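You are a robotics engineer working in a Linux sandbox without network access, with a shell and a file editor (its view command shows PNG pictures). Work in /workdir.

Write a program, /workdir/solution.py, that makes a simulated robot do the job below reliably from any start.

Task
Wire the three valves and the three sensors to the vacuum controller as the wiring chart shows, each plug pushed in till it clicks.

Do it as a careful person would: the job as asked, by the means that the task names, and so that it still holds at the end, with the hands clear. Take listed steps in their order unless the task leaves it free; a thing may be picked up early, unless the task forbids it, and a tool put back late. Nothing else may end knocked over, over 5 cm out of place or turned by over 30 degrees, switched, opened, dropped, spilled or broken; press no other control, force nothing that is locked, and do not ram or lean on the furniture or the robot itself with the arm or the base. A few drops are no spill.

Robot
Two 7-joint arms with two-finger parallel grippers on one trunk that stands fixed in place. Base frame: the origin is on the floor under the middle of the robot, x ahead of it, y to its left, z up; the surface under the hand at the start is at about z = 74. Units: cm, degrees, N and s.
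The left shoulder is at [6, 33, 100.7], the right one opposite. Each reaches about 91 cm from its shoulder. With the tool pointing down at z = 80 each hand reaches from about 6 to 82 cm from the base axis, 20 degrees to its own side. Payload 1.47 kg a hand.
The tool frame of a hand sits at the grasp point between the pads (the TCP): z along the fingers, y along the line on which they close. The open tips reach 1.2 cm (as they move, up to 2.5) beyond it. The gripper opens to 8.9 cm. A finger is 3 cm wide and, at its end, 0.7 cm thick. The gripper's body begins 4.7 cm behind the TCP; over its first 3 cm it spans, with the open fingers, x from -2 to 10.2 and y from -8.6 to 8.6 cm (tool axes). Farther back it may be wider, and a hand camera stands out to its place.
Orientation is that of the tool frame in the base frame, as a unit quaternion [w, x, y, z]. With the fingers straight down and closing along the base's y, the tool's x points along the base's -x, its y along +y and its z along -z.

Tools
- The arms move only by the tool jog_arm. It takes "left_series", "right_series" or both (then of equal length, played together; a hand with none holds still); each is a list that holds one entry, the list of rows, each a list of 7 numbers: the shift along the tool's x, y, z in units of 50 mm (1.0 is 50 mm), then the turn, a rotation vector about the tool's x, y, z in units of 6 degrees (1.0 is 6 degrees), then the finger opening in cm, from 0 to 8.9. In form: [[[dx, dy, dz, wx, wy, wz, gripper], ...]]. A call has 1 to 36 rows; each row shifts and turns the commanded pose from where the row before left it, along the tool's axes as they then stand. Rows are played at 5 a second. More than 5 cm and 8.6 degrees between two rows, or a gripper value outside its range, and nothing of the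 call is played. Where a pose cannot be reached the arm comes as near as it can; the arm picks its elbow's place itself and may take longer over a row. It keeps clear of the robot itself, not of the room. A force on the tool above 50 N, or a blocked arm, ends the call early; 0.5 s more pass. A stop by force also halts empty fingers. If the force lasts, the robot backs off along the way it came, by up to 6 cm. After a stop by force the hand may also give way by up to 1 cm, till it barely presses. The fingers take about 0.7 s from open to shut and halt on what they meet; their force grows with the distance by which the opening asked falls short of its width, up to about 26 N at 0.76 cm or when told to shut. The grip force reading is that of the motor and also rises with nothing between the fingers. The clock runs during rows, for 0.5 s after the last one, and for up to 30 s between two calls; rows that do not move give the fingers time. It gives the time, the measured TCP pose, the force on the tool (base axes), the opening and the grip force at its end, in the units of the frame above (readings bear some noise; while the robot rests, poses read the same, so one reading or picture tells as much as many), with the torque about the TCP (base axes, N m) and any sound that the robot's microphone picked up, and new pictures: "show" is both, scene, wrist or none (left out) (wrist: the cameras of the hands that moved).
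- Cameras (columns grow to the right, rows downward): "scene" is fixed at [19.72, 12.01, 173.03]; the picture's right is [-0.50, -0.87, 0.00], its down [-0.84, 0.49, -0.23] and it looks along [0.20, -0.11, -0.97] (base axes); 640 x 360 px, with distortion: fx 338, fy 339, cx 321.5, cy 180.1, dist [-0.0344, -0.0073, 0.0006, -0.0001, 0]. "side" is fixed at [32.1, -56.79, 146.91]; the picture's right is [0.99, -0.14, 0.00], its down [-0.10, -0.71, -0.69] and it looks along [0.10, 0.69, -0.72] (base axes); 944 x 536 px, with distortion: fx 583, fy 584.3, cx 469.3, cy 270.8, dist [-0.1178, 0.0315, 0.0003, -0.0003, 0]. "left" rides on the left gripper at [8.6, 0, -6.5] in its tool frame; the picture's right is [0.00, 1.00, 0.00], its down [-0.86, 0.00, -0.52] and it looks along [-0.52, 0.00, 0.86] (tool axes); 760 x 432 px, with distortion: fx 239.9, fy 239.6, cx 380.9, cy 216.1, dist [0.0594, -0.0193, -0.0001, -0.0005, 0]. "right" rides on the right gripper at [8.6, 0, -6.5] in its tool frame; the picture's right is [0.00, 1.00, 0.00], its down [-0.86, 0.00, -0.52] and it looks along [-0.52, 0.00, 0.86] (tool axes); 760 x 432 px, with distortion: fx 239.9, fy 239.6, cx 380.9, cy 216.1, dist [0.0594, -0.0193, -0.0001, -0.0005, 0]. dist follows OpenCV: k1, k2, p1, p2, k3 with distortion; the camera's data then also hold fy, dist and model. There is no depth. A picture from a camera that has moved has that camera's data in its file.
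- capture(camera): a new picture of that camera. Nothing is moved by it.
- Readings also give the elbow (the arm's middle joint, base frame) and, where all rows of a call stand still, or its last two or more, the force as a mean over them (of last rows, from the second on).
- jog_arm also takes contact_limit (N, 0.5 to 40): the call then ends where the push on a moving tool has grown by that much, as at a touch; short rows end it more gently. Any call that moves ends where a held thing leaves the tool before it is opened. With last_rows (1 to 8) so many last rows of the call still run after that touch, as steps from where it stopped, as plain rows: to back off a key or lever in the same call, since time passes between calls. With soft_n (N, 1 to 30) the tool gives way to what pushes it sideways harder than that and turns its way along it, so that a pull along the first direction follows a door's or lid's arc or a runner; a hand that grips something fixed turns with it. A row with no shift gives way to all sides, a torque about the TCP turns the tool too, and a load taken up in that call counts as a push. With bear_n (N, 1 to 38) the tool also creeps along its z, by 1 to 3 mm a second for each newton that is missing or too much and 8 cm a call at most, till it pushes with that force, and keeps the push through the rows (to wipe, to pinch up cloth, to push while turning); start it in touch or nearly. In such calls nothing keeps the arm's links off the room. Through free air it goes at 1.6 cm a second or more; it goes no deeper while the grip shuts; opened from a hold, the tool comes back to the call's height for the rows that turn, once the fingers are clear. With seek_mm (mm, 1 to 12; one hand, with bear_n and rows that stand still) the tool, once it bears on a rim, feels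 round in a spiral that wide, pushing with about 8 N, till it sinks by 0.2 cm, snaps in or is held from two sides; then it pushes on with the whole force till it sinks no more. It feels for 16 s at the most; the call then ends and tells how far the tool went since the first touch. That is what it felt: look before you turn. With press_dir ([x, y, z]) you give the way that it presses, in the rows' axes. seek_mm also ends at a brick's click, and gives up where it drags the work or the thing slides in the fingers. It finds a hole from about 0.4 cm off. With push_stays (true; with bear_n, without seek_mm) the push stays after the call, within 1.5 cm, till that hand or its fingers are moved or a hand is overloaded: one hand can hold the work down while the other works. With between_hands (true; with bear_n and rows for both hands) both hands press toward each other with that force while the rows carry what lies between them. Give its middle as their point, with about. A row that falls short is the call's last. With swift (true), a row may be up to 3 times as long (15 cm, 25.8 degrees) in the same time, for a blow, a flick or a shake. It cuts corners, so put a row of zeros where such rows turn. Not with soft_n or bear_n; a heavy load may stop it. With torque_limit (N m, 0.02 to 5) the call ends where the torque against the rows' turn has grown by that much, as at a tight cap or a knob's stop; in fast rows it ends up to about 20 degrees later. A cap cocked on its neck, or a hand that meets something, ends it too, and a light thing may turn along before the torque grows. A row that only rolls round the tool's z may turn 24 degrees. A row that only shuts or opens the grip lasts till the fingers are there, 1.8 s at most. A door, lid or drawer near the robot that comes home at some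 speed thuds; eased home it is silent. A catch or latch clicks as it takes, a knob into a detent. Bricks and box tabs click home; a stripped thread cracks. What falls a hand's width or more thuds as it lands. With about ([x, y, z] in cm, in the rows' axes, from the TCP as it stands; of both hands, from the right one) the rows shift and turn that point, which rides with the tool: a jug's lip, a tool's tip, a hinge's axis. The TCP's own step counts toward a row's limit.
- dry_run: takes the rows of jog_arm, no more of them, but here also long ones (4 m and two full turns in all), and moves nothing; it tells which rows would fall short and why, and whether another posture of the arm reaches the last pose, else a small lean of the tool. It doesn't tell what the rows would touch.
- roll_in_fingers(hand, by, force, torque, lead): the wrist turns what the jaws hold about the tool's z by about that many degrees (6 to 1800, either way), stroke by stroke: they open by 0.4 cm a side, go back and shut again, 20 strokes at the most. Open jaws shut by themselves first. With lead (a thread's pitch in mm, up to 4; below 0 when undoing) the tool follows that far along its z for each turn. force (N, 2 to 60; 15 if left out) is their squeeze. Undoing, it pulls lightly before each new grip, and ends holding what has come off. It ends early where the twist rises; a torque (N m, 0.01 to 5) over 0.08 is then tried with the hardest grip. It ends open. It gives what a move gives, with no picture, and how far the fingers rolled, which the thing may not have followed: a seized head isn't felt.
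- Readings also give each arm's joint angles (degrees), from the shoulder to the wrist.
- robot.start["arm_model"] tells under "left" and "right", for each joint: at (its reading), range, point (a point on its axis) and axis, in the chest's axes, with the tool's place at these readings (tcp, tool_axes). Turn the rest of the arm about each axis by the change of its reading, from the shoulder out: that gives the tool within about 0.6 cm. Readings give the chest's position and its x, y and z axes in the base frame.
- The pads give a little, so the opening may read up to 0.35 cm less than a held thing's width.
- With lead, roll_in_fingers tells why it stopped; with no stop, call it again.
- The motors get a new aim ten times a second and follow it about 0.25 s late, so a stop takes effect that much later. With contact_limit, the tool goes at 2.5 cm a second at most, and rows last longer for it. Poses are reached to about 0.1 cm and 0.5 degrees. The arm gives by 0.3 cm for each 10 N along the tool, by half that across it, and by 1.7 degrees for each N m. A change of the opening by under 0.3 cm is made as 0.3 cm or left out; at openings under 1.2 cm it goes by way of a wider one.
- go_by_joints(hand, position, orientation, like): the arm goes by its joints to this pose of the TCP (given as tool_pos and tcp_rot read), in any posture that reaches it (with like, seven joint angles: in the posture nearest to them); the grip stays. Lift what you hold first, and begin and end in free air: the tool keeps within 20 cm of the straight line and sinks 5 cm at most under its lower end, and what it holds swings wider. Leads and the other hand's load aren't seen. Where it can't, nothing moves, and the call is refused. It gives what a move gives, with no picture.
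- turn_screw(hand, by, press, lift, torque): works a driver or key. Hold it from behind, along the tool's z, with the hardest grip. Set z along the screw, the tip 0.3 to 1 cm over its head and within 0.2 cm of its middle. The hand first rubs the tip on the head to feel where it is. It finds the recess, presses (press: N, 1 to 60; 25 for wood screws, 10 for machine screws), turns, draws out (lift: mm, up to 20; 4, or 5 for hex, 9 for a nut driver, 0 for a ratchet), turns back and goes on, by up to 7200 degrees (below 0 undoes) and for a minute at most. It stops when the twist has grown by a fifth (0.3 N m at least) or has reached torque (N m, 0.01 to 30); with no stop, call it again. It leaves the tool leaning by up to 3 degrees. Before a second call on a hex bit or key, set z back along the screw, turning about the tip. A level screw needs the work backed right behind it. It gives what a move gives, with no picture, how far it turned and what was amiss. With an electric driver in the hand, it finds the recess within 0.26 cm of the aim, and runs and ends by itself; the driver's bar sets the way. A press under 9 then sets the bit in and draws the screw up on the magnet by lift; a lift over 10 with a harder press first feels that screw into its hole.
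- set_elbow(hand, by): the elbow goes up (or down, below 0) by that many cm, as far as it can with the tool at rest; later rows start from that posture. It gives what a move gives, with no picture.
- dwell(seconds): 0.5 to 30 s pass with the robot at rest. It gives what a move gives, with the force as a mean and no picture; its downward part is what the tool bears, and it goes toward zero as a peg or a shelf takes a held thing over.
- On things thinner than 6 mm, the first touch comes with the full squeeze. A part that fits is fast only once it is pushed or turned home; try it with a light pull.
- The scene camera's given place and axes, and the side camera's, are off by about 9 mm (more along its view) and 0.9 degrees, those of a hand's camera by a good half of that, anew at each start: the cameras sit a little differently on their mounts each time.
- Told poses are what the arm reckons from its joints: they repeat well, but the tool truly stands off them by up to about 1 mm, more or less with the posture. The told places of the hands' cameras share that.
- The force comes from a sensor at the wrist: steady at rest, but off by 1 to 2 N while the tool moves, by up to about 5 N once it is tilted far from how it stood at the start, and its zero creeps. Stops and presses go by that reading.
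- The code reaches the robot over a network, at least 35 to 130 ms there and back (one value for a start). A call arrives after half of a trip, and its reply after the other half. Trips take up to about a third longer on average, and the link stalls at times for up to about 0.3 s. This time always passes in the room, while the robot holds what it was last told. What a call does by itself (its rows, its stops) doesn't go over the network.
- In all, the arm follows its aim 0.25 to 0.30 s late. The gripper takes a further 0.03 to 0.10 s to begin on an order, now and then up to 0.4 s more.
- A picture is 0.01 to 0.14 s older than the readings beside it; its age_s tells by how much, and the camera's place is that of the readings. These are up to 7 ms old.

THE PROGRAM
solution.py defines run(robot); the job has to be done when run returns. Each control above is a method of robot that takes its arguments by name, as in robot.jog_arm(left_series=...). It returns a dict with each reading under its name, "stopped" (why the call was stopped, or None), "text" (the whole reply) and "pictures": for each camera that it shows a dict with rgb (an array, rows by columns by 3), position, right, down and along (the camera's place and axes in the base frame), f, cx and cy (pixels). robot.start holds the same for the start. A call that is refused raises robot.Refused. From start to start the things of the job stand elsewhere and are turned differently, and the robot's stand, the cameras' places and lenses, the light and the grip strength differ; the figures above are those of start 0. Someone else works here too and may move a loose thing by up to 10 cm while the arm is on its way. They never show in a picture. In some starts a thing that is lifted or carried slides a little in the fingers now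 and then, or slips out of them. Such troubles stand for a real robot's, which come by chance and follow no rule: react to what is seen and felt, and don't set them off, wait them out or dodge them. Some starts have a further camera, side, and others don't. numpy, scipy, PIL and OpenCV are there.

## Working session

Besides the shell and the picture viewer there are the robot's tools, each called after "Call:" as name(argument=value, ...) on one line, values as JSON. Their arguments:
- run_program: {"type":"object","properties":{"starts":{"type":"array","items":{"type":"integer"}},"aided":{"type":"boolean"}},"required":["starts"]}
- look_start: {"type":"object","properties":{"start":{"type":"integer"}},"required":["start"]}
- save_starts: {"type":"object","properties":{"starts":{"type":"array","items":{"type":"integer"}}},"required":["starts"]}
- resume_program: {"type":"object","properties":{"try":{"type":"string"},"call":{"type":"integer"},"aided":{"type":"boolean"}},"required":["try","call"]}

Start 0 reads:
time: 0.0
left_tool_pos: [38.25, 26.02, 111.93]
left_tcp_rot: [0.0, 0.0, 1.0, -0.001]
left_force: [0.0, 0.0, 0.0]
left_wrist_torque: [0.0, 0.0, 0.0]
left_gripper_width: 8.87
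left_grasp_force: 0.0
left_joint angles: [45.5, -31.0, -23.2, 117.7, -11.6, 91.1, -155.0]
left_elbow: [-0.22, 42.2, 128.29]
right_tool_pos: [44.56, -12.63, 105.25]
right_tcp_rot: [0.002, 0.0, 1.0, 0.001]
right_force: [0.0, 0.0, 0.0]
right_wrist_torque: [0.0, 0.0, 0.0]
right_gripper_width: 8.87
right_grasp_force: 0.1
right_joint angles: [45.4, -8.9, -16.2, 112.2, -2.6, 76.3, -150.0]
right_elbow: [7.31, -33.71, 130.4]
chest position: [0.01, -0.0, 100.71]
chest axes: [[1.0, 0.0, 0.0], [0.0, 1.0, 0.0], [0.0, 0.0, 1.0]]
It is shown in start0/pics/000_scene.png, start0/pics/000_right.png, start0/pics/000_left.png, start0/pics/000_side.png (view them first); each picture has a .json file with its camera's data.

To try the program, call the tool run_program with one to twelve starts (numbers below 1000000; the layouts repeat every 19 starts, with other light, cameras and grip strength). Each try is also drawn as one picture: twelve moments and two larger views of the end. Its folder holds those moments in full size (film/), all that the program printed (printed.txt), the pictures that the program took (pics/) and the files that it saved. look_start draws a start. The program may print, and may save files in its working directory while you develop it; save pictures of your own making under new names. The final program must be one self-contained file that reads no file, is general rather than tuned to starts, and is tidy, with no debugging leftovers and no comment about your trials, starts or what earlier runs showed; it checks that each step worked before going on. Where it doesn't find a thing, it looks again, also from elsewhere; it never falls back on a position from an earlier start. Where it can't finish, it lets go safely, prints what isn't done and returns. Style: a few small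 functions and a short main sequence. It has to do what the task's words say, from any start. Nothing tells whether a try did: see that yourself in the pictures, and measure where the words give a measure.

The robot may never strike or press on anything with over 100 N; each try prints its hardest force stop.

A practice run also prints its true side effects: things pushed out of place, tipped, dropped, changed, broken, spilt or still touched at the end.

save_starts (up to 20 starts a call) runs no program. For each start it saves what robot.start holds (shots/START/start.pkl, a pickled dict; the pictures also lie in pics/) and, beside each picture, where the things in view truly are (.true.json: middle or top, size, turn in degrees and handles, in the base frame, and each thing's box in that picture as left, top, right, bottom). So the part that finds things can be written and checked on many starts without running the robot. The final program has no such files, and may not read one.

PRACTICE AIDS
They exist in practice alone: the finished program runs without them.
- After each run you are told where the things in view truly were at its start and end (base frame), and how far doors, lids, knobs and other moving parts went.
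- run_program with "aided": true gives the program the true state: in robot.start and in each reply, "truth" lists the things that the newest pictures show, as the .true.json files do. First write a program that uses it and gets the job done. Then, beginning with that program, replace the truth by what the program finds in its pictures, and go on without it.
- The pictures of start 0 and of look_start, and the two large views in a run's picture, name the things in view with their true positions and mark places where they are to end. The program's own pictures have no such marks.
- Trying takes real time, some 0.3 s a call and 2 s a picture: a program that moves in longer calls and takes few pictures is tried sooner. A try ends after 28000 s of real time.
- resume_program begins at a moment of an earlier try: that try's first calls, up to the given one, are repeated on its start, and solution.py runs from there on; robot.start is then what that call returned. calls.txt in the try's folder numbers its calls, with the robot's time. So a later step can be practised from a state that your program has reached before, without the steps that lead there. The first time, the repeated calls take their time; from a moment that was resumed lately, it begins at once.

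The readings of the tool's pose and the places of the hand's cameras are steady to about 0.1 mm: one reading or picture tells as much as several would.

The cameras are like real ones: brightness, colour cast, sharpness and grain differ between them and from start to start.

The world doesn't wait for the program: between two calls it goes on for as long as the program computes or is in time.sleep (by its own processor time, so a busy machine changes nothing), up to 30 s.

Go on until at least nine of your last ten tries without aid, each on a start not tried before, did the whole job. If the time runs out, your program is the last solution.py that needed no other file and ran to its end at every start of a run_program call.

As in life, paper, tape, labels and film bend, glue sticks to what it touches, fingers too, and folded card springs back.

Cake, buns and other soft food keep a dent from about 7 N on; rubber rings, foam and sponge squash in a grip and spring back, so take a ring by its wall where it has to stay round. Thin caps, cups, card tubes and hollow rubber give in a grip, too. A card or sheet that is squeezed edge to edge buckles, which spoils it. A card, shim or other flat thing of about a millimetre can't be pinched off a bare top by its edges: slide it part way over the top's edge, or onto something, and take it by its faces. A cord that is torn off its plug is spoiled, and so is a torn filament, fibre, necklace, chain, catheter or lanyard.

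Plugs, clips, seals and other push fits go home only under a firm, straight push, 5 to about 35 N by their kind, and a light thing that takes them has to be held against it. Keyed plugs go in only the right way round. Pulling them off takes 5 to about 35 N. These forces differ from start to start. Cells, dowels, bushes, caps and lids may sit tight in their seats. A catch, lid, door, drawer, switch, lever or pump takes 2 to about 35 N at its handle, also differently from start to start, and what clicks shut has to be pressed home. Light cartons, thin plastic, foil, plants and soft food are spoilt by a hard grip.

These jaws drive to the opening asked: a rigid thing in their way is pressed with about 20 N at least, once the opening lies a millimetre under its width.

```bash
cd /workdir; ls -laR . | head -50; cat start0/pics/*.json; nproc; free -g; python3 -c "import cv2,numpy,scipy;print(cv2.__version__,numpy.__version__,scipy.__version__)"
```

```text
.:
total 16
drwxr-xr-x  4 agent agent 4096 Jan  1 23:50 .
drwxr-xr-x 22 root  root  4096 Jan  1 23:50 ..
drwxr-xr-x  2 agent agent 4096 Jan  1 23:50 pics
drwxr-xr-x  3 agent agent 4096 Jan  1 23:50 start0

./pics:
total 8
drwxr-xr-x 2 agent agent 4096 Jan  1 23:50 .
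drwxr-xr-x 4 agent agent 4096 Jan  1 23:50 ..

./start0:
total 12
drwxr-xr-x 3 agent agent 4096 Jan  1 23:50 .
drwxr-xr-x 4 agent agent 4096 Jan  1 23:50 ..
drwxr-xr-x 2 agent agent 4096 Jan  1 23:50 pics

./start0/pics:
total 1836
drwxr-xr-x 2 agent agent   4096 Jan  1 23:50 .
drwxr-xr-x 3 agent agent   4096 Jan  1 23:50 ..
-rw-r--r-- 1 agent agent    275 Jan  1  1970 000_left.json
-rw-r--r-- 1 agent agent 439372 Jan  1  1970 000_left.png
-rw-r--r-- 1 agent agent    273 Jan  1  1970 000_right.json
-rw-r--r-- 1 agent agent 449867 Jan  1  1970 000_right.png
-rw-r--r-- 1 agent agent    277 Jan  1  1970 000_scene.json
-rw-r--r-- 1 agent agent 324156 Jan  1  1970 000_scene.png
-rw-r--r-- 1 agent agent    275 Jan  1  1970 000_side.json
-rw-r--r-- 1 agent agent 632888 Jan  1  1970 000_side.png
{"position": [29.48, 26.07, 118.39], "right": [-0.0007, 1.0, -0.0012], "down": [0.8563, 0.0013, 0.5165], "along": [0.5165, -0.0006, -0.8563], "f": 239.9, "cx": 380.9, "cy": 216.1, "fy": 239.6, "dist": [0.0594, -0.0193, -0.0001, -0.0005, 0], "model": "radial", "age_s": 0.094}{"position": [35.96, -12.58, 111.74], "right": [-0.0003, 1.0, 0.0013], "down": [0.855, -0.0005, 0.5186], "along": [0.5186, 0.0013, -0.855], "f": 239.9, "cx": 380.9, "cy": 216.1, "fy": 239.6, "dist": [0.0594, -0.0193, -0.0001, -0.0005, 0], "model": "radial", "age_s": 0.087}{"position": [19.72, 12.01, 173.03], "right": [-0.4987, -0.8668, 0.0], "down": [-0.8441, 0.4856, -0.2272], "along": [0.1969, -0.1133, -0.9739], "f": 338.0, "cx": 321.5, "cy": 180.1, "fy": 339.0, "dist": [-0.0344, -0.0073, 0.0006, -0.0001, 0], "model": "radial", "age_s": 0.091}{"position": [32.1, -56.79, 146.91], "right": [0.9903, -0.1388, 0.0], "down": [-0.1001, -0.7143, -0.6926], "along": [0.0961, 0.6859, -0.7213], "f": 583.0, "cx": 469.3, "cy": 270.8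, "fy": 584.3, "dist": [-0.1178, 0.0315, 0.0003, -0.0003, 0], "model": "radial", "age_s": 0.092}2
               total        used        free      shared  buff/cache   available
Mem:               3           0           3           0           0           3
Swap:              0           0           0
4.12.0 2.3.5 1.16.1
```

View /workdir/start0/pics/000_scene.png

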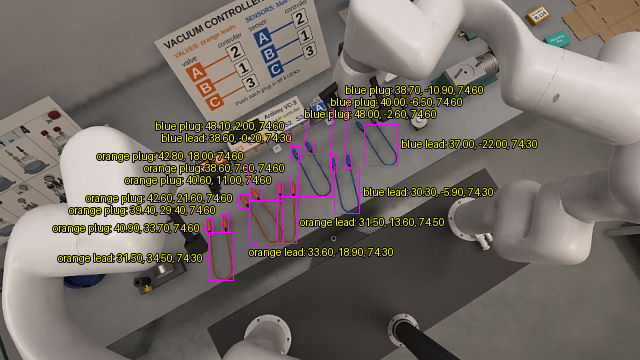

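View /workdir/start0/pics/000_right.png

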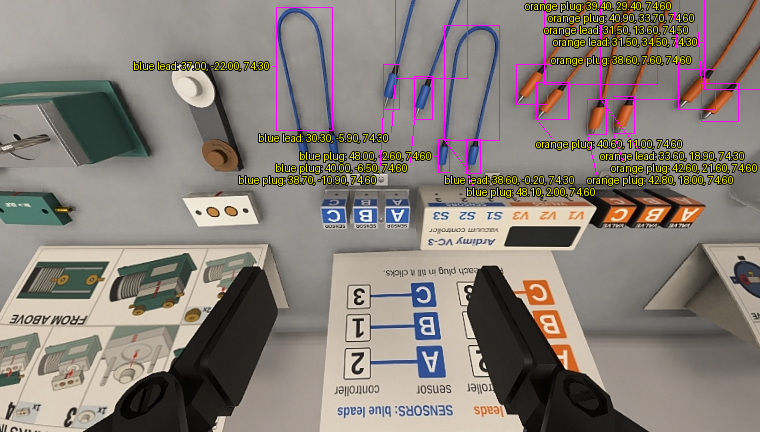

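View /workdir/start0/pics/000_left.png

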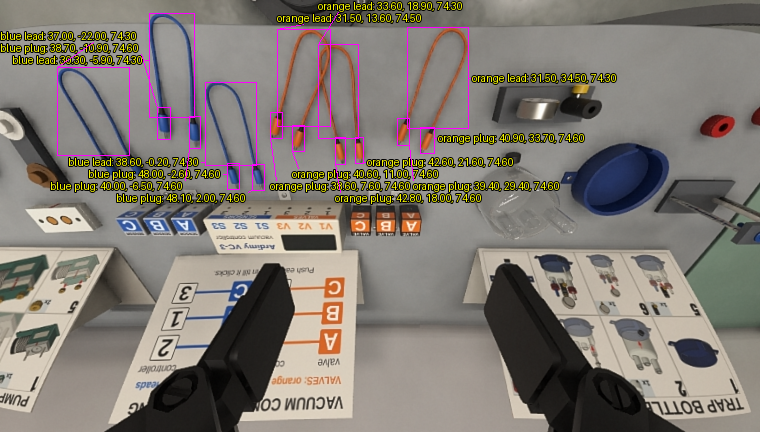

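View /workdir/start0/pics/000_side.png

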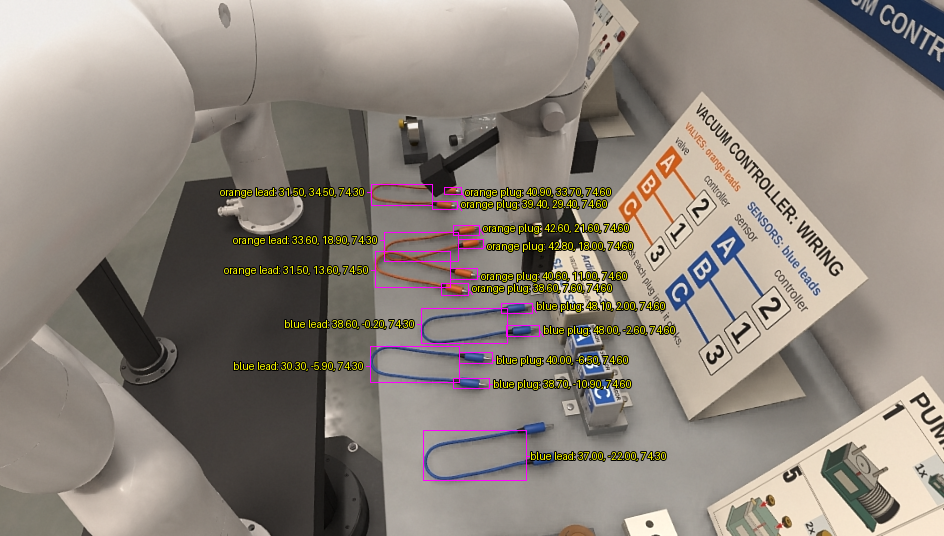

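Call:
save_starts(starts=[0,1,2,3,4,5,6,7,8,9,10,11,12,13,14,15,16,17,18])

```text
shots/0: start.pkl, pics/000_scene.true.json, pics/000_right.true.json, pics/000_left.true.json, pics/000_side.true.json
shots/1: start.pkl, pics/000_scene.true.json, pics/000_right.true.json, pics/000_left.true.json, pics/000_side.true.json
shots/2: start.pkl, pics/000_scene.true.json, pics/000_right.true.json, pics/000_left.true.json, pics/000_side.true.json
shots/3: start.pkl, pics/000_scene.true.json, pics/000_right.true.json, pics/000_left.true.json, pics/000_side.true.json
shots/4: start.pkl, pics/000_scene.true.json, pics/000_right.true.json, pics/000_left.true.json, pics/000_side.true.json
shots/5: start.pkl, pics/000_scene.true.json, pics/000_right.true.json, pics/000_left.true.json, pics/000_side.true.json
shots/6: start.pkl, pics/000_scene.true.json, pics/000_right.true.json, pics/000_left.true.json, pics/000_side.true.json
shots/7: start.pkl, pics/000_scene.true.json, pics/000_right.true.json, pics/000_left.true.json, pics/000_side.true.json
shots/8: start.pkl, pics/000_scene.true.json, pics/000_right.true.json, pics/000_left.true.json, pics/000_side.true.json
shots/9: start.pkl, pics/000_scene.true.json, pics/000_right.true.json, pics/000_left.true.json, pics/000_side.true.json
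shots/10: start.pkl, pics/000_scene.true.json, pics/000_right.true.json, pics/000_left.true.json, pics/000_side.true.json
shots/11: start.pkl, pics/000_scene.true.json, pics/000_right.true.json, pics/000_left.true.json, pics/000_side.true.json
shots/12: start.pkl, pics/000_scene.true.json, pics/000_right.true.json, pics/000_left.true.json, pics/000_side.true.json
shots/13: start.pkl, pics/000_scene.true.json, pics/000_right.true.json, pics/000_left.true.json, pics/000_side.true.json
shots/14: start.pkl, pics/000_scene.true.json, pics/000_right.true.json, pics/000_left.true.json, pics/000_side.true.json
shots/15: start.pkl, pics/000_scene.true.json, pics/000_right.true.json, pics/000_left.true.json, pics/000_side.true.json
shots/16: start.pkl, pics/000_scene.true.json, pics/000_right.true.json, pics/000_left.true.json, pics/000_side.true.json
shots/17: start.pkl, pics/000_scene.true.json, pics/000_right.true.json, pics/000_left.true.json, pics/000_side.true.json
shots/18: start.pkl, pics/000_scene.true.json, pics/000_right.true.json, pics/000_left.true.json, pics/000_side.true.json
```

```bash
cd /workdir; ls -R shots/0 shots/1; for f in shots/0/pics/*.true.json; do echo $f; cat $f; echo; done; python3 -c "
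import pickle
d=pickle.load(open('shots/0/start.pkl','rb'))
for k,v in d.items():
    if k=='pictures':
        for c,p in v.items(): print(c,{a:(b if a!='rgb' else b.shape) for a,b in p.items()})
    else: print(k,v)
"
```

```text
shots/0:
pics
start.pkl

shots/0/pics:
000_left.json
000_left.png
000_left.true.json
000_right.json
000_right.png
000_right.true.json
000_scene.json
000_scene.png
000_scene.true.json
000_side.json
000_side.png
000_side.true.json

shots/1:
pics
start.pkl

shots/1/pics:
000_left.json
000_left.png
000_left.true.json
000_right.json
000_right.png
000_right.true.json
000_scene.json
000_scene.png
000_scene.true.json
000_side.json
000_side.png
000_side.true.json
shots/0/pics/000_left.true.json
{"time_s": 0.0, "things": [{"name": "orange lead", "centre": [31.5, 13.6, 74.5], "corners": [[25.9, 15.1, 74.3], [36.7, 8.6, 74.6], [38.7, 12.0, 74.6], [27.9, 17.8, 74.7]], "top_z": 74.7, "box": [277, 29, 330, 126]}, {"name": "orange plug", "centre": [40.6, 11.0, 74.6], "size": [1.3, 1.3, 4.8], "yaw": 64.0, "tilt": 90, "foot_top_z": [73.9, 75.4], "box": [292, 125, 304, 151]}, {"name": "orange plug", "centre": [38.6, 7.6, 74.6], "size": [1.3, 1.3, 4.8], "yaw": 63.0, "tilt": 90, "foot_top_z": [73.9, 75.4], "box": [270, 112, 282, 138]}, {"name": "orange lead", "centre": [33.6, 18.9, 74.3], "corners": [[28.3, 20.3, 74.2], [28.1, 16.9, 74.2], [40.6, 17.7, 74.6], [40.5, 21.4, 74.6]], "top_z": 74.7, "box": [318, 44, 358, 138]}, {"name": "orange plug", "centre": [42.6, 21.6, 74.6], "size": [1.3, 1.3, 4.8], "yaw": 96.0, "tilt": 90, "foot_top_z": [74.0, 75.3], "box": [355, 137, 363, 163]}, {"name": "orange plug", "centre": [42.8, 18.0, 74.6], "size": [1.3, 1.3, 4.8], "yaw": 98.0, "tilt": 90, "foot_top_z": [74.0, 75.3], "box": [335, 137, 345, 164]}, {"name": "orange lead",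 "centre": [31.5, 34.5, 74.3], "corners": [[25.9, 34.4, 74.2], [37.4, 30.1, 74.6], [38.9, 34.4, 74.6], [27.1, 37.9, 74.2]], "top_z": 74.7, "box": [407, 27, 468, 128]}, {"name": "orange plug", "centre": [40.9, 33.7, 74.6], "size": [1.3, 1.3, 4.8], "yaw": 71.0, "tilt": 90, "foot_top_z": [74.0, 75.3], "box": [420, 127, 434, 153]}, {"name": "orange plug", "centre": [39.4, 29.4, 74.6], "size": [1.3, 1.3, 4.8], "yaw": 71.0, "tilt": 90, "foot_top_z": [74.0, 75.3], "box": [397, 118, 409, 145]}, {"name": "blue lead", "centre": [38.6, -0.2, 74.3], "corners": [[33.4, 1.8, 74.2], [33.4, -2.0, 74.2], [45.6, -2.5, 74.6], [45.7, 2.1, 74.6]], "top_z": 74.7, "box": [205, 82, 256, 165]}, {"name": "blue plug", "centre": [48.1, 2.0, 74.6], "size": [1.3, 1.3, 5.2], "yaw": 89.0, "tilt": 90, "foot_top_z": [74.0, 75.3], "box": [252, 164, 264, 190]}, {"name": "blue plug", "centre": [48.0, -2.6, 74.6], "size": [1.3, 1.3, 5.2], "yaw": 89.0, "tilt": 90, "foot_top_z": [74.0, 75.3], "box": [227, 163, 239, 189]}, {"name": "blue lead", "centre": [30.3, -5.9, 74.3], "corners": [[24.6, -5.8, 74.2], [36.4, -10.2, 74.6], [37.7, -5.8, 74.6], [25.9, -2.6, 74.2]], "top_z": 74.7, "box": [149, 13, 194, 117]}, {"name": "blue plug", "centre": [40.0, -6.5, 74.6], "size": [1.3, 1.3, 5.2], "yaw": 73.0, "tilt": 90, "foot_top_z": [74.0, 75.3], "box": [189, 116, 200, 148]}, {"name": "blue plug", "centre": [38.7, -10.9, 74.6], "size": [1.3, 1.3, 5.2], "yaw": 73.0, "tilt": 90, "foot_top_z": [74.0, 75.3], "box": [157, 107, 170, 139]}, {"name": "blue lead", "centre": [37.0, -22.0, 74.3], "corners": [[31.7, -20.3, 74.2], [31.9, -24.1, 74.2], [44.1, -24.1, 74.6], [44.0, -19.5, 74.6]], "top_z": 74.7, "box": [57, 67, 129, 155]}]}
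shots/0/pics/000_right.true.json
{"time_s": 0.0, "things": [{"name": "orange lead", "centre": [31.5, 13.6, 74.5], "corners": [[25.9, 15.1, 74.3], [36.7, 8.6, 74.6], [38.7, 12.0, 74.6], [27.9, 17.8, 74.7]], "top_z": 74.7, "box": [544, -20, 657, 84]}, {"name": "orange plug", "centre": [40.6, 11.0, 74.6], "size": [1.3, 1.3, 4.8], "yaw": 64.0, "tilt": 90, "foot_top_z": [73.9, 75.4], "box": [536, 82, 568, 119]}, {"name": "orange plug", "centre": [38.6, 7.6, 74.6], "size": [1.3, 1.3, 4.8], "yaw": 63.0, "tilt": 90, "foot_top_z": [73.9, 75.4], "box": [516, 64, 547, 104]}, {"name": "orange lead", "centre": [33.6, 18.9, 74.3], "corners": [[28.3, 20.3, 74.2], [28.1, 16.9, 74.2], [40.6, 17.7, 74.6], [40.5, 21.4, 74.6]], "top_z": 74.7, "box": [600, -20, 679, 99]}, {"name": "orange plug", "centre": [42.6, 21.6, 74.6], "size": [1.3, 1.3, 4.8], "yaw": 96.0, "tilt": 90, "foot_top_z": [74.0, 75.3], "box": [613, 96, 634, 133]}, {"name": "orange plug", "centre": [42.8, 18.0, 74.6], "size": [1.3, 1.3, 4.8], "yaw": 98.0, "tilt": 90, "foot_top_z": [74.0, 75.3], "box": [587, 99, 606, 134]}, {"name": "orange lead", "centre": [31.5, 34.5, 74.3], "corners": [[25.9, 34.4, 74.2], [37.4, 30.1, 74.6], [38.9, 34.4, 74.6], [27.1, 37.9, 74.2]], "top_z": 74.7, "box": [704, -15, 778, 89]}, {"name": "orange plug", "centre": [40.9, 33.7, 74.6], "size": [1.3, 1.3, 4.8], "yaw": 71.0, "tilt": 90, "foot_top_z": [74.0, 75.3], "box": [701, 83, 738, 121]}, {"name": "orange plug", "centre": [39.4, 29.4, 74.6], "size": [1.3, 1.3, 4.8], "yaw": 71.0, "tilt": 90, "foot_top_z": [74.0, 75.3], "box": [678, 69, 715, 109]}, {"name": "blue lead", "centre": [38.6, -0.2, 74.3], "corners": [[33.4, 1.8, 74.2], [33.4, -2.0, 74.2], [45.6, -2.5, 74.6], [45.7, 2.1, 74.6]], "top_z": 74.7, "box": [444, 25, 499, 140]}, {"name": "blue plug",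 "centre": [48.1, 2.0, 74.6], "size": [1.3, 1.3, 5.2], "yaw": 89.0, "tilt": 90, "foot_top_z": [74.0, 75.3], "box": [466, 139, 480, 173]}, {"name": "blue plug", "centre": [48.0, -2.6, 74.6], "size": [1.3, 1.3, 5.2], "yaw": 89.0, "tilt": 90, "foot_top_z": [74.0, 75.3], "box": [438, 139, 449, 172]}, {"name": "blue lead", "centre": [30.3, -5.9, 74.3], "corners": [[24.6, -5.8, 74.2], [36.4, -10.2, 74.6], [37.7, -5.8, 74.6], [25.9, -2.6, 74.2]], "top_z": 74.7, "box": [395, -19, 467, 78]}, {"name": "blue plug", "centre": [40.0, -6.5, 74.6], "size": [1.3, 1.3, 5.2], "yaw": 73.0, "tilt": 90, "foot_top_z": [74.0, 75.3], "box": [414, 76, 432, 119]}, {"name": "blue plug", "centre": [38.7, -10.9, 74.6], "size": [1.3, 1.3, 5.2], "yaw": 73.0, "tilt": 90, "foot_top_z": [74.0, 75.3], "box": [383, 64, 399, 109]}, {"name": "blue lead", "centre": [37.0, -22.0, 74.3], "corners": [[31.7, -20.3, 74.2], [31.9, -24.1, 74.2], [44.1, -24.1, 74.6], [44.0, -19.5, 74.6]], "top_z": 74.7, "box": [276, 7, 332, 130]}]}
shots/0/pics/000_scene.true.json
{"time_s": 0.0, "things": [{"name": "orange lead", "centre": [31.5, 13.6, 74.5], "corners": [[25.9, 15.1, 74.3], [36.7, 8.6, 74.6], [38.7, 12.0, 74.6], [27.9, 17.8, 74.7]], "top_z": 74.7, "box": [277, 196, 296, 243]}, {"name": "orange plug", "centre": [40.6, 11.0, 74.6], "size": [1.3, 1.3, 4.8], "yaw": 64.0, "tilt": 90, "foot_top_z": [73.9, 75.4], "box": [278, 181, 282, 196]}, {"name": "orange plug", "centre": [38.6, 7.6, 74.6], "size": [1.3, 1.3, 4.8], "yaw": 63.0, "tilt": 90, "foot_top_z": [73.9, 75.4], "box": [291, 181, 296, 197]}, {"name": "orange lead", "centre": [33.6, 18.9, 74.3], "corners": [[28.3, 20.3, 74.2], [28.1, 16.9, 74.2], [40.6, 17.7, 74.6], [40.5, 21.4, 74.6]], "top_z": 74.7, "box": [249, 200, 283, 243]}, {"name": "orange plug", "centre":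 [42.6, 21.6, 74.6], "size": [1.3, 1.3, 4.8], "yaw": 96.0, "tilt": 90, "foot_top_z": [74.0, 75.3], "box": [239, 194, 249, 208]}, {"name": "orange plug", "centre": [42.8, 18.0, 74.6], "size": [1.3, 1.3, 4.8], "yaw": 98.0, "tilt": 90, "foot_top_z": [74.0, 75.3], "box": [250, 187, 261, 201]}, {"name": "orange lead", "centre": [31.5, 34.5, 74.3], "corners": [[25.9, 34.4, 74.2], [37.4, 30.1, 74.6], [38.9, 34.4, 74.6], [27.1, 37.9, 74.2]], "top_z": 74.7, "box": [209, 232, 233, 280]}, {"name": "orange plug", "centre": [40.9, 33.7, 74.6], "size": [1.3, 1.3, 4.8], "yaw": 71.0, "tilt": 90, "foot_top_z": [74.0, 75.3], "box": [206, 218, 212, 234]}, {"name": "orange plug", "centre": [39.4, 29.4, 74.6], "size": [1.3, 1.3, 4.8], "yaw": 71.0, "tilt": 90, "foot_top_z": [74.0, 75.3], "box": [222, 214, 228, 232]}, {"name": "blue lead", "centre": [38.6, -0.2, 74.3], "corners": [[33.4, 1.8, 74.2], [33.4, -2.0, 74.2], [45.6, -2.5, 74.6], [45.7, 2.1, 74.6]], "top_z": 74.7, "box": [298, 153, 331, 196]}, {"name": "blue plug", "centre": [48.1, 2.0, 74.6], "size": [1.3, 1.3, 5.2], "yaw": 89.0, "tilt": 90, "foot_top_z": [74.0, 75.3], "box": [291, 146, 300, 161]}, {"name": "blue plug", "centre": [48.0, -2.6, 74.6], "size": [1.3, 1.3, 5.2], "yaw": 89.0, "tilt": 90, "foot_top_z": [74.0, 75.3], "box": [304, 139, 313, 153]}, {"name": "blue lead", "centre": [30.3, -5.9, 74.3], "corners": [[24.6, -5.8, 74.2], [36.4, -10.2, 74.6], [37.7, -5.8, 74.6], [25.9, -2.6, 74.2]], "top_z": 74.7, "box": [334, 167, 359, 213]}, {"name": "blue plug", "centre": [40.0, -6.5, 74.6], "size": [1.3, 1.3, 5.2], "yaw": 73.0, "tilt": 90, "foot_top_z": [74.0, 75.3], "box": [330, 154, 336, 171]}, {"name": "blue plug", "centre": [38.7, -10.9, 74.6], "size": [1.3, 1.3, 5.2], "yaw": 73.0, "tilt": 90, "foot_top_z": [74.0, 75.3], "box":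 [345, 151, 351, 168]}, {"name": "blue lead", "centre": [37.0, -22.0, 74.3], "corners": [[31.7, -20.3, 74.2], [31.9, -24.1, 74.2], [44.1, -24.1, 74.6], [44.0, -19.5, 74.6]], "top_z": 74.7, "box": [364, 124, 397, 165]}]}
shots/0/pics/000_side.true.json
{"time_s": 0.0, "things": [{"name": "orange lead", "centre": [31.5, 13.6, 74.5], "corners": [[25.9, 15.1, 74.3], [36.7, 8.6, 74.6], [38.7, 12.0, 74.6], [27.9, 17.8, 74.7]], "top_z": 74.7, "box": [375, 251, 450, 287]}, {"name": "orange plug", "centre": [40.6, 11.0, 74.6], "size": [1.3, 1.3, 4.8], "yaw": 64.0, "tilt": 90, "foot_top_z": [73.9, 75.4], "box": [450, 268, 477, 279]}, {"name": "orange plug", "centre": [38.6, 7.6, 74.6], "size": [1.3, 1.3, 4.8], "yaw": 63.0, "tilt": 90, "foot_top_z": [73.9, 75.4], "box": [441, 283, 468, 295]}, {"name": "orange lead", "centre": [33.6, 18.9, 74.3], "corners": [[28.3, 20.3, 74.2], [28.1, 16.9, 74.2], [40.6, 17.7, 74.6], [40.5, 21.4, 74.6]], "top_z": 74.7, "box": [384, 232, 458, 261]}, {"name": "orange plug", "centre": [42.6, 21.6, 74.6], "size": [1.3, 1.3, 4.8], "yaw": 96.0, "tilt": 90, "foot_top_z": [74.0, 75.3], "box": [453, 225, 479, 235]}, {"name": "orange plug", "centre": [42.8, 18.0, 74.6], "size": [1.3, 1.3, 4.8], "yaw": 98.0, "tilt": 90, "foot_top_z": [74.0, 75.3], "box": [458, 239, 483, 248]}, {"name": "orange lead", "centre": [31.5, 34.5, 74.3], "corners": [[25.9, 34.4, 74.2], [37.4, 30.1, 74.6], [38.9, 34.4, 74.6], [27.1, 37.9, 74.2]], "top_z": 74.7, "box": [371, 184, 432, 205]}, {"name": "orange plug", "centre": [40.9, 33.7, 74.6], "size": [1.3, 1.3, 4.8], "yaw": 71.0, "tilt": 90, "foot_top_z": [74.0, 75.3], "box": [444, 187, 461, 194]}, {"name": "orange plug", "centre": [39.4, 29.4, 74.6], "size": [1.3, 1.3, 4.8], "yaw": 71.0, "tilt": 90, "foot_top_z": [74.0, 75.3], "box":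 [432, 201, 457, 209]}, {"name": "blue lead", "centre": [38.6, -0.2, 74.3], "corners": [[33.4, 1.8, 74.2], [33.4, -2.0, 74.2], [45.6, -2.5, 74.6], [45.7, 2.1, 74.6]], "top_z": 74.7, "box": [421, 308, 507, 343]}, {"name": "blue plug", "centre": [48.1, 2.0, 74.6], "size": [1.3, 1.3, 5.2], "yaw": 89.0, "tilt": 90, "foot_top_z": [74.0, 75.3], "box": [501, 303, 532, 313]}, {"name": "blue plug", "centre": [48.0, -2.6, 74.6], "size": [1.3, 1.3, 5.2], "yaw": 89.0, "tilt": 90, "foot_top_z": [74.0, 75.3], "box": [506, 325, 539, 336]}, {"name": "blue lead", "centre": [30.3, -5.9, 74.3], "corners": [[24.6, -5.8, 74.2], [36.4, -10.2, 74.6], [37.7, -5.8, 74.6], [25.9, -2.6, 74.2]], "top_z": 74.7, "box": [370, 346, 459, 382]}, {"name": "blue plug", "centre": [40.0, -6.5, 74.6], "size": [1.3, 1.3, 5.2], "yaw": 73.0, "tilt": 90, "foot_top_z": [74.0, 75.3], "box": [459, 352, 492, 363]}, {"name": "blue plug", "centre": [38.7, -10.9, 74.6], "size": [1.3, 1.3, 5.2], "yaw": 73.0, "tilt": 90, "foot_top_z": [74.0, 75.3], "box": [453, 378, 489, 388]}, {"name": "blue lead", "centre": [37.0, -22.0, 74.3], "corners": [[31.7, -20.3, 74.2], [31.9, -24.1, 74.2], [44.1, -24.1, 74.6], [44.0, -19.5, 74.6]], "top_z": 74.7, "box": [423, 430, 526, 480]}]}
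stopped None
text time: 0.0
left_tool_pos: [38.25, 26.02, 111.93]
left_tcp_rot: [0.0, 0.0, 1.0, -0.001]
left_force: [0.0, 0.0, 0.0]
left_wrist_torque: [0.0, 0.0, 0.0]
left_gripper_width: 8.87
left_grasp_force: 0.0
left_joint angles: [45.5, -31.0, -23.2, 117.7, -11.6, 91.1, -155.0]
left_elbow: [-0.22, 42.2, 128.29]
right_tool_pos: [44.56, -12.63, 105.25]
right_tcp_rot: [0.002, 0.0, 1.0, 0.001]
right_force: [0.0, 0.0, 0.0]
right_wrist_torque: [0.0, 0.0, 0.0]
right_gripper_width: 8.87
right_grasp_force: 0.1
right_joint angles: [45.4, -8.9, -16.2, 112.2, -2.6, 76.3, -150.0]
right_elbow: [7.31, -33.71, 130.4]
chest position: [0.01, -0.0, 100.71]
chest axes: [[1.0, 0.0, 0.0], [0.0, 1.0, 0.0], [0.0, 0.0, 1.0]]
time 0.0
left_tool_pos [38.25, 26.02, 111.93]
left_tcp_rot [0.0, 0.0, 1.0, -0.001]
left_force [0.0, 0.0, 0.0]
left_wrist_torque [0.0, 0.0, 0.0]
left_gripper_width 8.87
left_grasp_force 0.0
left_joint angles [45.5, -31.0, -23.2, 117.7, -11.6, 91.1, -155.0]
left_elbow [-0.22, 42.2, 128.29]
right_tool_pos [44.56, -12.63, 105.25]
right_tcp_rot [0.002, 0.0, 1.0, 0.001]
right_force [0.0, 0.0, 0.0]
right_wrist_torque [0.0, 0.0, 0.0]
right_gripper_width 8.87
right_grasp_force 0.1
right_joint angles [45.4, -8.9, -16.2, 112.2, -2.6, 76.3, -150.0]
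right_elbow [7.31, -33.71, 130.4]
chest position [0.01, -0.0, 100.71]
chest axes [[1.0, 0.0, 0.0], [0.0, 1.0, 0.0], [0.0, 0.0, 1.0]]
scene {'position': array([ 19.72,  12.01, 173.03]), 'right': array([-0.4987, -0.8668,  0.    ]), 'down': array([-0.8441,  0.4856, -0.2272]), 'along': array([ 0.1969, -0.1133, -0.9739]), 'f': 338.0, 'cx': 321.5, 'cy': 180.1, 'fy': 339.0, 'dist': array([-0.0344, -0.0073,  0.0006, -0.0001,  0.    ]), 'model': 'radial', 'age_s': 0.091, 'rgb': (360, 640, 3)}
right {'position': array([ 35.96, -12.58, 111.74]), 'right': array([-3.0e-04,  1.0e+00,  1.3e-03]), 'down': array([ 8.550e-01, -5.000e-04,  5.186e-01]), 'along': array([ 0.5186,  0.0013, -0.855 ]), 'f': 239.9, 'cx': 380.9, 'cy': 216.1, 'fy': 239.6, 'dist': array([ 0.0594, -0.0193, -0.0001, -0.0005,  0.    ]), 'model': 'radial', 'age_s': 0.087, 'rgb': (432, 760, 3)}
left {'position': array([ 29.48,  26.07, 118.39]), 'right': array([-7.0e-04,  1.0e+00, -1.2e-03]), 'down': array([0.8563, 0.0013, 0.5165]), 'along': array([ 5.165e-01, -6.000e-04, -8.563e-01]), 'f': 239.9, 'cx': 380.9, 'cy': 216.1, 'fy': 239.6, 'dist': array([ 0.0594, -0.0193, -0.0001, -0.0005,  0.    ]), 'model': 'radial', 'age_s': 0.094, 'rgb': (432, 760, 3)}
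side {'position': array([ 32.1 , -56.79, 146.91]), 'right': array([ 0.9903, -0.1388,  0.    ]), 'down': array([-0.1001, -0.7143, -0.6926]), 'along': array([ 0.0961,  0.6859, -0.7213]), 'f': 583.0, 'cx': 469.3, 'cy': 270.8, 'fy': 584.3, 'dist': array([-0.1178,  0.0315,  0.0003, -0.0003,  0.    ]), 'model': 'radial', 'age_s': 0.092, 'rgb': (536, 944, 3)}
arm_model {'left': {'at': [45.46, -30.96, -23.21, 117.66, -11.64, 91.13, -154.95], 'range': [[-175.0, 175.0], [-116.0, 118.0], [-175.0, 175.0], [-3.0, 181.0], [-175.0, 175.0], [-95.0, 178.0], [-175.0, 175.0]], 'point': [[6.0, 33.0, 0.0], [6.0, 33.0, 0.0], [-4.57, 43.74, 25.13], [-0.19, 42.24, 27.61], [31.36, 29.25, 35.91], [31.36, 29.25, 35.91], [38.25, 26.02, 26.21]], 'axis': [[0.0, 0.0, -1.0], [0.7128, 0.7014, 0.0], [0.3608, -0.3666, -0.8576], [0.4181, 0.8855, -0.2027], [-0.9059, 0.423, -0.0207], [0.4231, 0.9061, -0.0011], [-0.0004, 0.0013, 1.0]], 'slides': [False, False, False, False, False, False, False], 'tcp': [38.25, 26.0, 11.23], 'tool_axes': [[-1.0, -0.0003, -0.0004], [-0.0003, 1.0, -0.0014], [0.0004, -0.0013, -1.0]]}, 'right': {'at': [45.39, -8.94, -16.18, 112.17, -2.57, 76.26, -149.97], 'range': [[-175.0, 175.0], [-116.0, 118.0], [-175.0, 175.0], [-3.0, 181.0], [-175.0, 175.0], [-95.0, 178.0], [-175.0, 175.0]], 'point': [[6.0, -33.0, 0.0], [6.0, -33.0, 0.0], [2.8, -36.24, 28.94], [7.34, -33.72, 29.73], [37.92, -16.47, 29.22], [37.92, -16.47, 29.22], [44.53, -12.66, 19.54]], 'axis': [[0.0, 0.0, 1.0], [-0.7119, 0.7023, 0.0], [-0.1091, -0.1106, 0.9879], [-0.4903, 0.8705, 0.0433], [0.8419, 0.4859, -0.2346], [-0.5, 0.866, -0.0003], [0.0027, 0.0012, -1.0]], 'slides': [False, False, False, False, False, False, False], 'tcp': [44.57, -12.64, 4.56], 'tool_axes': [[-1.0, 0.0005, -0.0027], [0.0005, 1.0, 0.0012], [0.0027, 0.0012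, -1.0]]}}
```

```bash
cd /workdir; mkdir -p v; cat > montage.py <<'E'
import pickle,cv2,numpy as np,sys
for cam in ['scene','right','left','side']:
    ims=[]
    for s in range(19):
        d=pickle.load(open(f'shots/{s}/start.pkl','rb'))
        if cam=='scene': print(s,list(d['pictures']),d['left_tool_pos'],d['right_tool_pos'],d['chest position'],{c:(p['rgb'].shape,p['f']) for c,p in d['pictures'].items()})
        if cam not in d['pictures']: continue
        im=d['pictures'][cam]['rgb'][:,:,::-1].copy()
        cv2.imwrite(f'v/s{s}_{cam}.png',im)
        im=cv2.resize(im,(640,360),interpolation=cv2.INTER_AREA)
        cv2.putText(im,str(s),(5,25),0,1,(0,255,255),2)
        ims.append(im)
    for k in range(0,len(ims),9):
        g=ims[k:k+9]
        while len(g)<9: g.append(np.zeros_like(ims[0]))
        cv2.imwrite(f'v/m_{cam}_{k//9}.png',np.vstack([np.hstack(g[i:i+3]) for i in (0,3,6)]))
E
python3 montage.py
```

```text
0 ['scene', 'right', 'left', 'side'] [38.25, 26.02, 111.93] [44.56, -12.63, 105.25] [0.01, -0.0, 100.71] {'scene': ((360, 640, 3), 338.0), 'right': ((432, 760, 3), 239.9), 'left': ((432, 760, 3), 239.9), 'side': ((536, 944, 3), 583.0)}
1 ['scene', 'right', 'left', 'side'] [40.73, 22.02, 103.77] [44.02, -14.34, 106.32] [-0.01, 0.0, 100.71] {'scene': ((360, 640, 3), 407.0), 'right': ((432, 760, 3), 239.9), 'left': ((432, 760, 3), 239.9), 'side': ((536, 944, 3), 560.5)}
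2 ['scene', 'right', 'left', 'side'] [37.98, 9.48, 109.75] [42.68, -17.93, 107.42] [-0.0, -0.01, 100.69] {'scene': ((360, 640, 3), 449.7), 'right': ((432, 760, 3), 239.9), 'left': ((432, 760, 3), 239.9), 'side': ((536, 944, 3), 589.7)}
3 ['scene', 'right', 'left', 'side'] [43.2, 16.51, 105.75] [43.87, -14.87, 102.01] [0.0, 0.02, 100.7] {'scene': ((360, 640, 3), 461.9), 'right': ((432, 760, 3), 239.9), 'left': ((432, 760, 3), 239.9), 'side': ((536, 944, 3), 567.9)}
4 ['scene', 'right', 'left', 'side'] [37.42, 11.43, 107.6] [38.24, -26.06, 107.49] [-0.02, 0.0, 100.69] {'scene': ((360, 640, 3), 461.9), 'right': ((432, 760, 3), 239.9), 'left': ((432, 760, 3), 239.9), 'side': ((536, 944, 3), 540.8)}
5 ['scene', 'right', 'left', 'side'] [42.38, 18.56, 102.06] [42.0, -19.47, 103.43] [0.0, 0.0, 100.71] {'scene': ((360, 640, 3), 408.5), 'right': ((432, 760, 3), 239.9), 'left': ((432, 760, 3), 239.9), 'side': ((536, 944, 3), 542.7)}
6 ['scene', 'right', 'left', 'side'] [41.3, 20.93, 106.14] [37.37, -11.68, 107.87] [-0.01, 0.02, 100.7] {'scene': ((360, 640, 3), 414.8), 'right': ((432, 760, 3), 239.9), 'left': ((432, 760, 3), 239.9), 'side': ((536, 944, 3), 655.4)}
7 ['scene', 'right', 'left', 'side'] [37.45, 27.05, 111.03] [38.85, -4.81, 105.0] [0.0, 0.0, 100.71] {'scene': ((360, 640, 3), 419.5), 'right': ((432, 760, 3), 239.9), 'left': ((432, 760, 3), 239.9), 'side': ((536, 944, 3), 655.4)}
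8 ['scene', 'right', 'left', 'side'] [44.2, 13.75, 101.38] [44.89, -29.9, 103.59] [-0.0, 0.01, 100.71] {'scene': ((360, 640, 3), 461.9), 'right': ((432, 760, 3), 239.9), 'left': ((432, 760, 3), 239.9), 'side': ((536, 944, 3), 560.6)}
9 ['scene', 'right', 'left', 'side'] [44.36, 13.17, 104.89] [39.8, -23.52, 109.36] [-0.01, 0.01, 100.7] {'scene': ((360, 640, 3), 399.3), 'right': ((432, 760, 3), 239.9), 'left': ((432, 760, 3), 239.9), 'side': ((536, 944, 3), 579.7)}
10 ['scene', 'right', 'left', 'side'] [33.55, 20.23, 111.82] [39.02, -3.15, 107.18] [0.01, 0.01, 100.69] {'scene': ((360, 640, 3), 438.3), 'right': ((432, 760, 3), 239.9), 'left': ((432, 760, 3), 239.9), 'side': ((536, 944, 3), 618.6)}
11 ['scene', 'right', 'left', 'side'] [35.02, 17.45, 110.09] [37.63, -10.81, 108.45] [-0.0, -0.02, 100.71] {'scene': ((360, 640, 3), 461.9), 'right': ((432, 760, 3), 239.9), 'left': ((432, 760, 3), 239.9), 'side': ((536, 944, 3), 655.4)}
12 ['scene', 'right', 'left', 'side'] [40.51, 22.51, 103.57] [35.55, -16.55, 111.19] [-0.01, -0.01, 100.69] {'scene': ((360, 640, 3), 408.0), 'right': ((432, 760, 3), 239.9), 'left': ((432, 760, 3), 239.9), 'side': ((536, 944, 3), 655.4)}
13 ['scene', 'right', 'left', 'side'] [45.84, 34.08, 102.18] [38.14, -8.89, 108.68] [-0.01, 0.01, 100.7] {'scene': ((360, 640, 3), 396.9), 'right': ((432, 760, 3), 239.9), 'left': ((432, 760, 3), 239.9), 'side': ((536, 944, 3), 592.1)}
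14 ['scene', 'right', 'left', 'side'] [36.28, 14.75, 111.13] [42.16, -19.12, 107.88] [-0.01, 0.01, 100.7] {'scene': ((360, 640, 3), 398.0), 'right': ((432, 760, 3), 239.9), 'left': ((432, 760, 3), 239.9), 'side': ((536, 944, 3), 548.4)}
15 ['scene', 'right', 'left', 'side'] [37.91, 9.81, 110.82] [36.48, -28.43, 111.12] [0.01, 0.0, 100.69] {'scene': ((360, 640, 3), 402.1), 'right': ((432, 760, 3), 239.9), 'left': ((432, 760, 3), 239.9), 'side': ((536, 944, 3), 643.3)}
16 ['scene', 'right', 'left', 'side'] [44.29, 13.44, 102.32] [45.58, -24.13, 101.15] [-0.0, -0.0, 100.67] {'scene': ((360, 640, 3), 453.3), 'right': ((432, 760, 3), 239.9), 'left': ((432, 760, 3), 239.9), 'side': ((536, 944, 3), 655.4)}
17 ['scene', 'right', 'left', 'side'] [45.25, 24.14, 106.59] [41.82, -19.8, 102.63] [-0.01, 0.01, 100.7] {'scene': ((360, 640, 3), 461.9), 'right': ((432, 760, 3), 239.9), 'left': ((432, 760, 3), 239.9), 'side': ((536, 944, 3), 575.5)}
18 ['scene', 'right', 'left', 'side'] [40.14, 23.02, 106.71] [45.01, -10.6, 101.69] [0.01, 0.0, 100.7] {'scene': ((360, 640, 3), 440.6), 'right': ((432, 760, 3), 239.9), 'left': ((432, 760, 3), 239.9), 'side': ((536, 944, 3), 582.9)}
```

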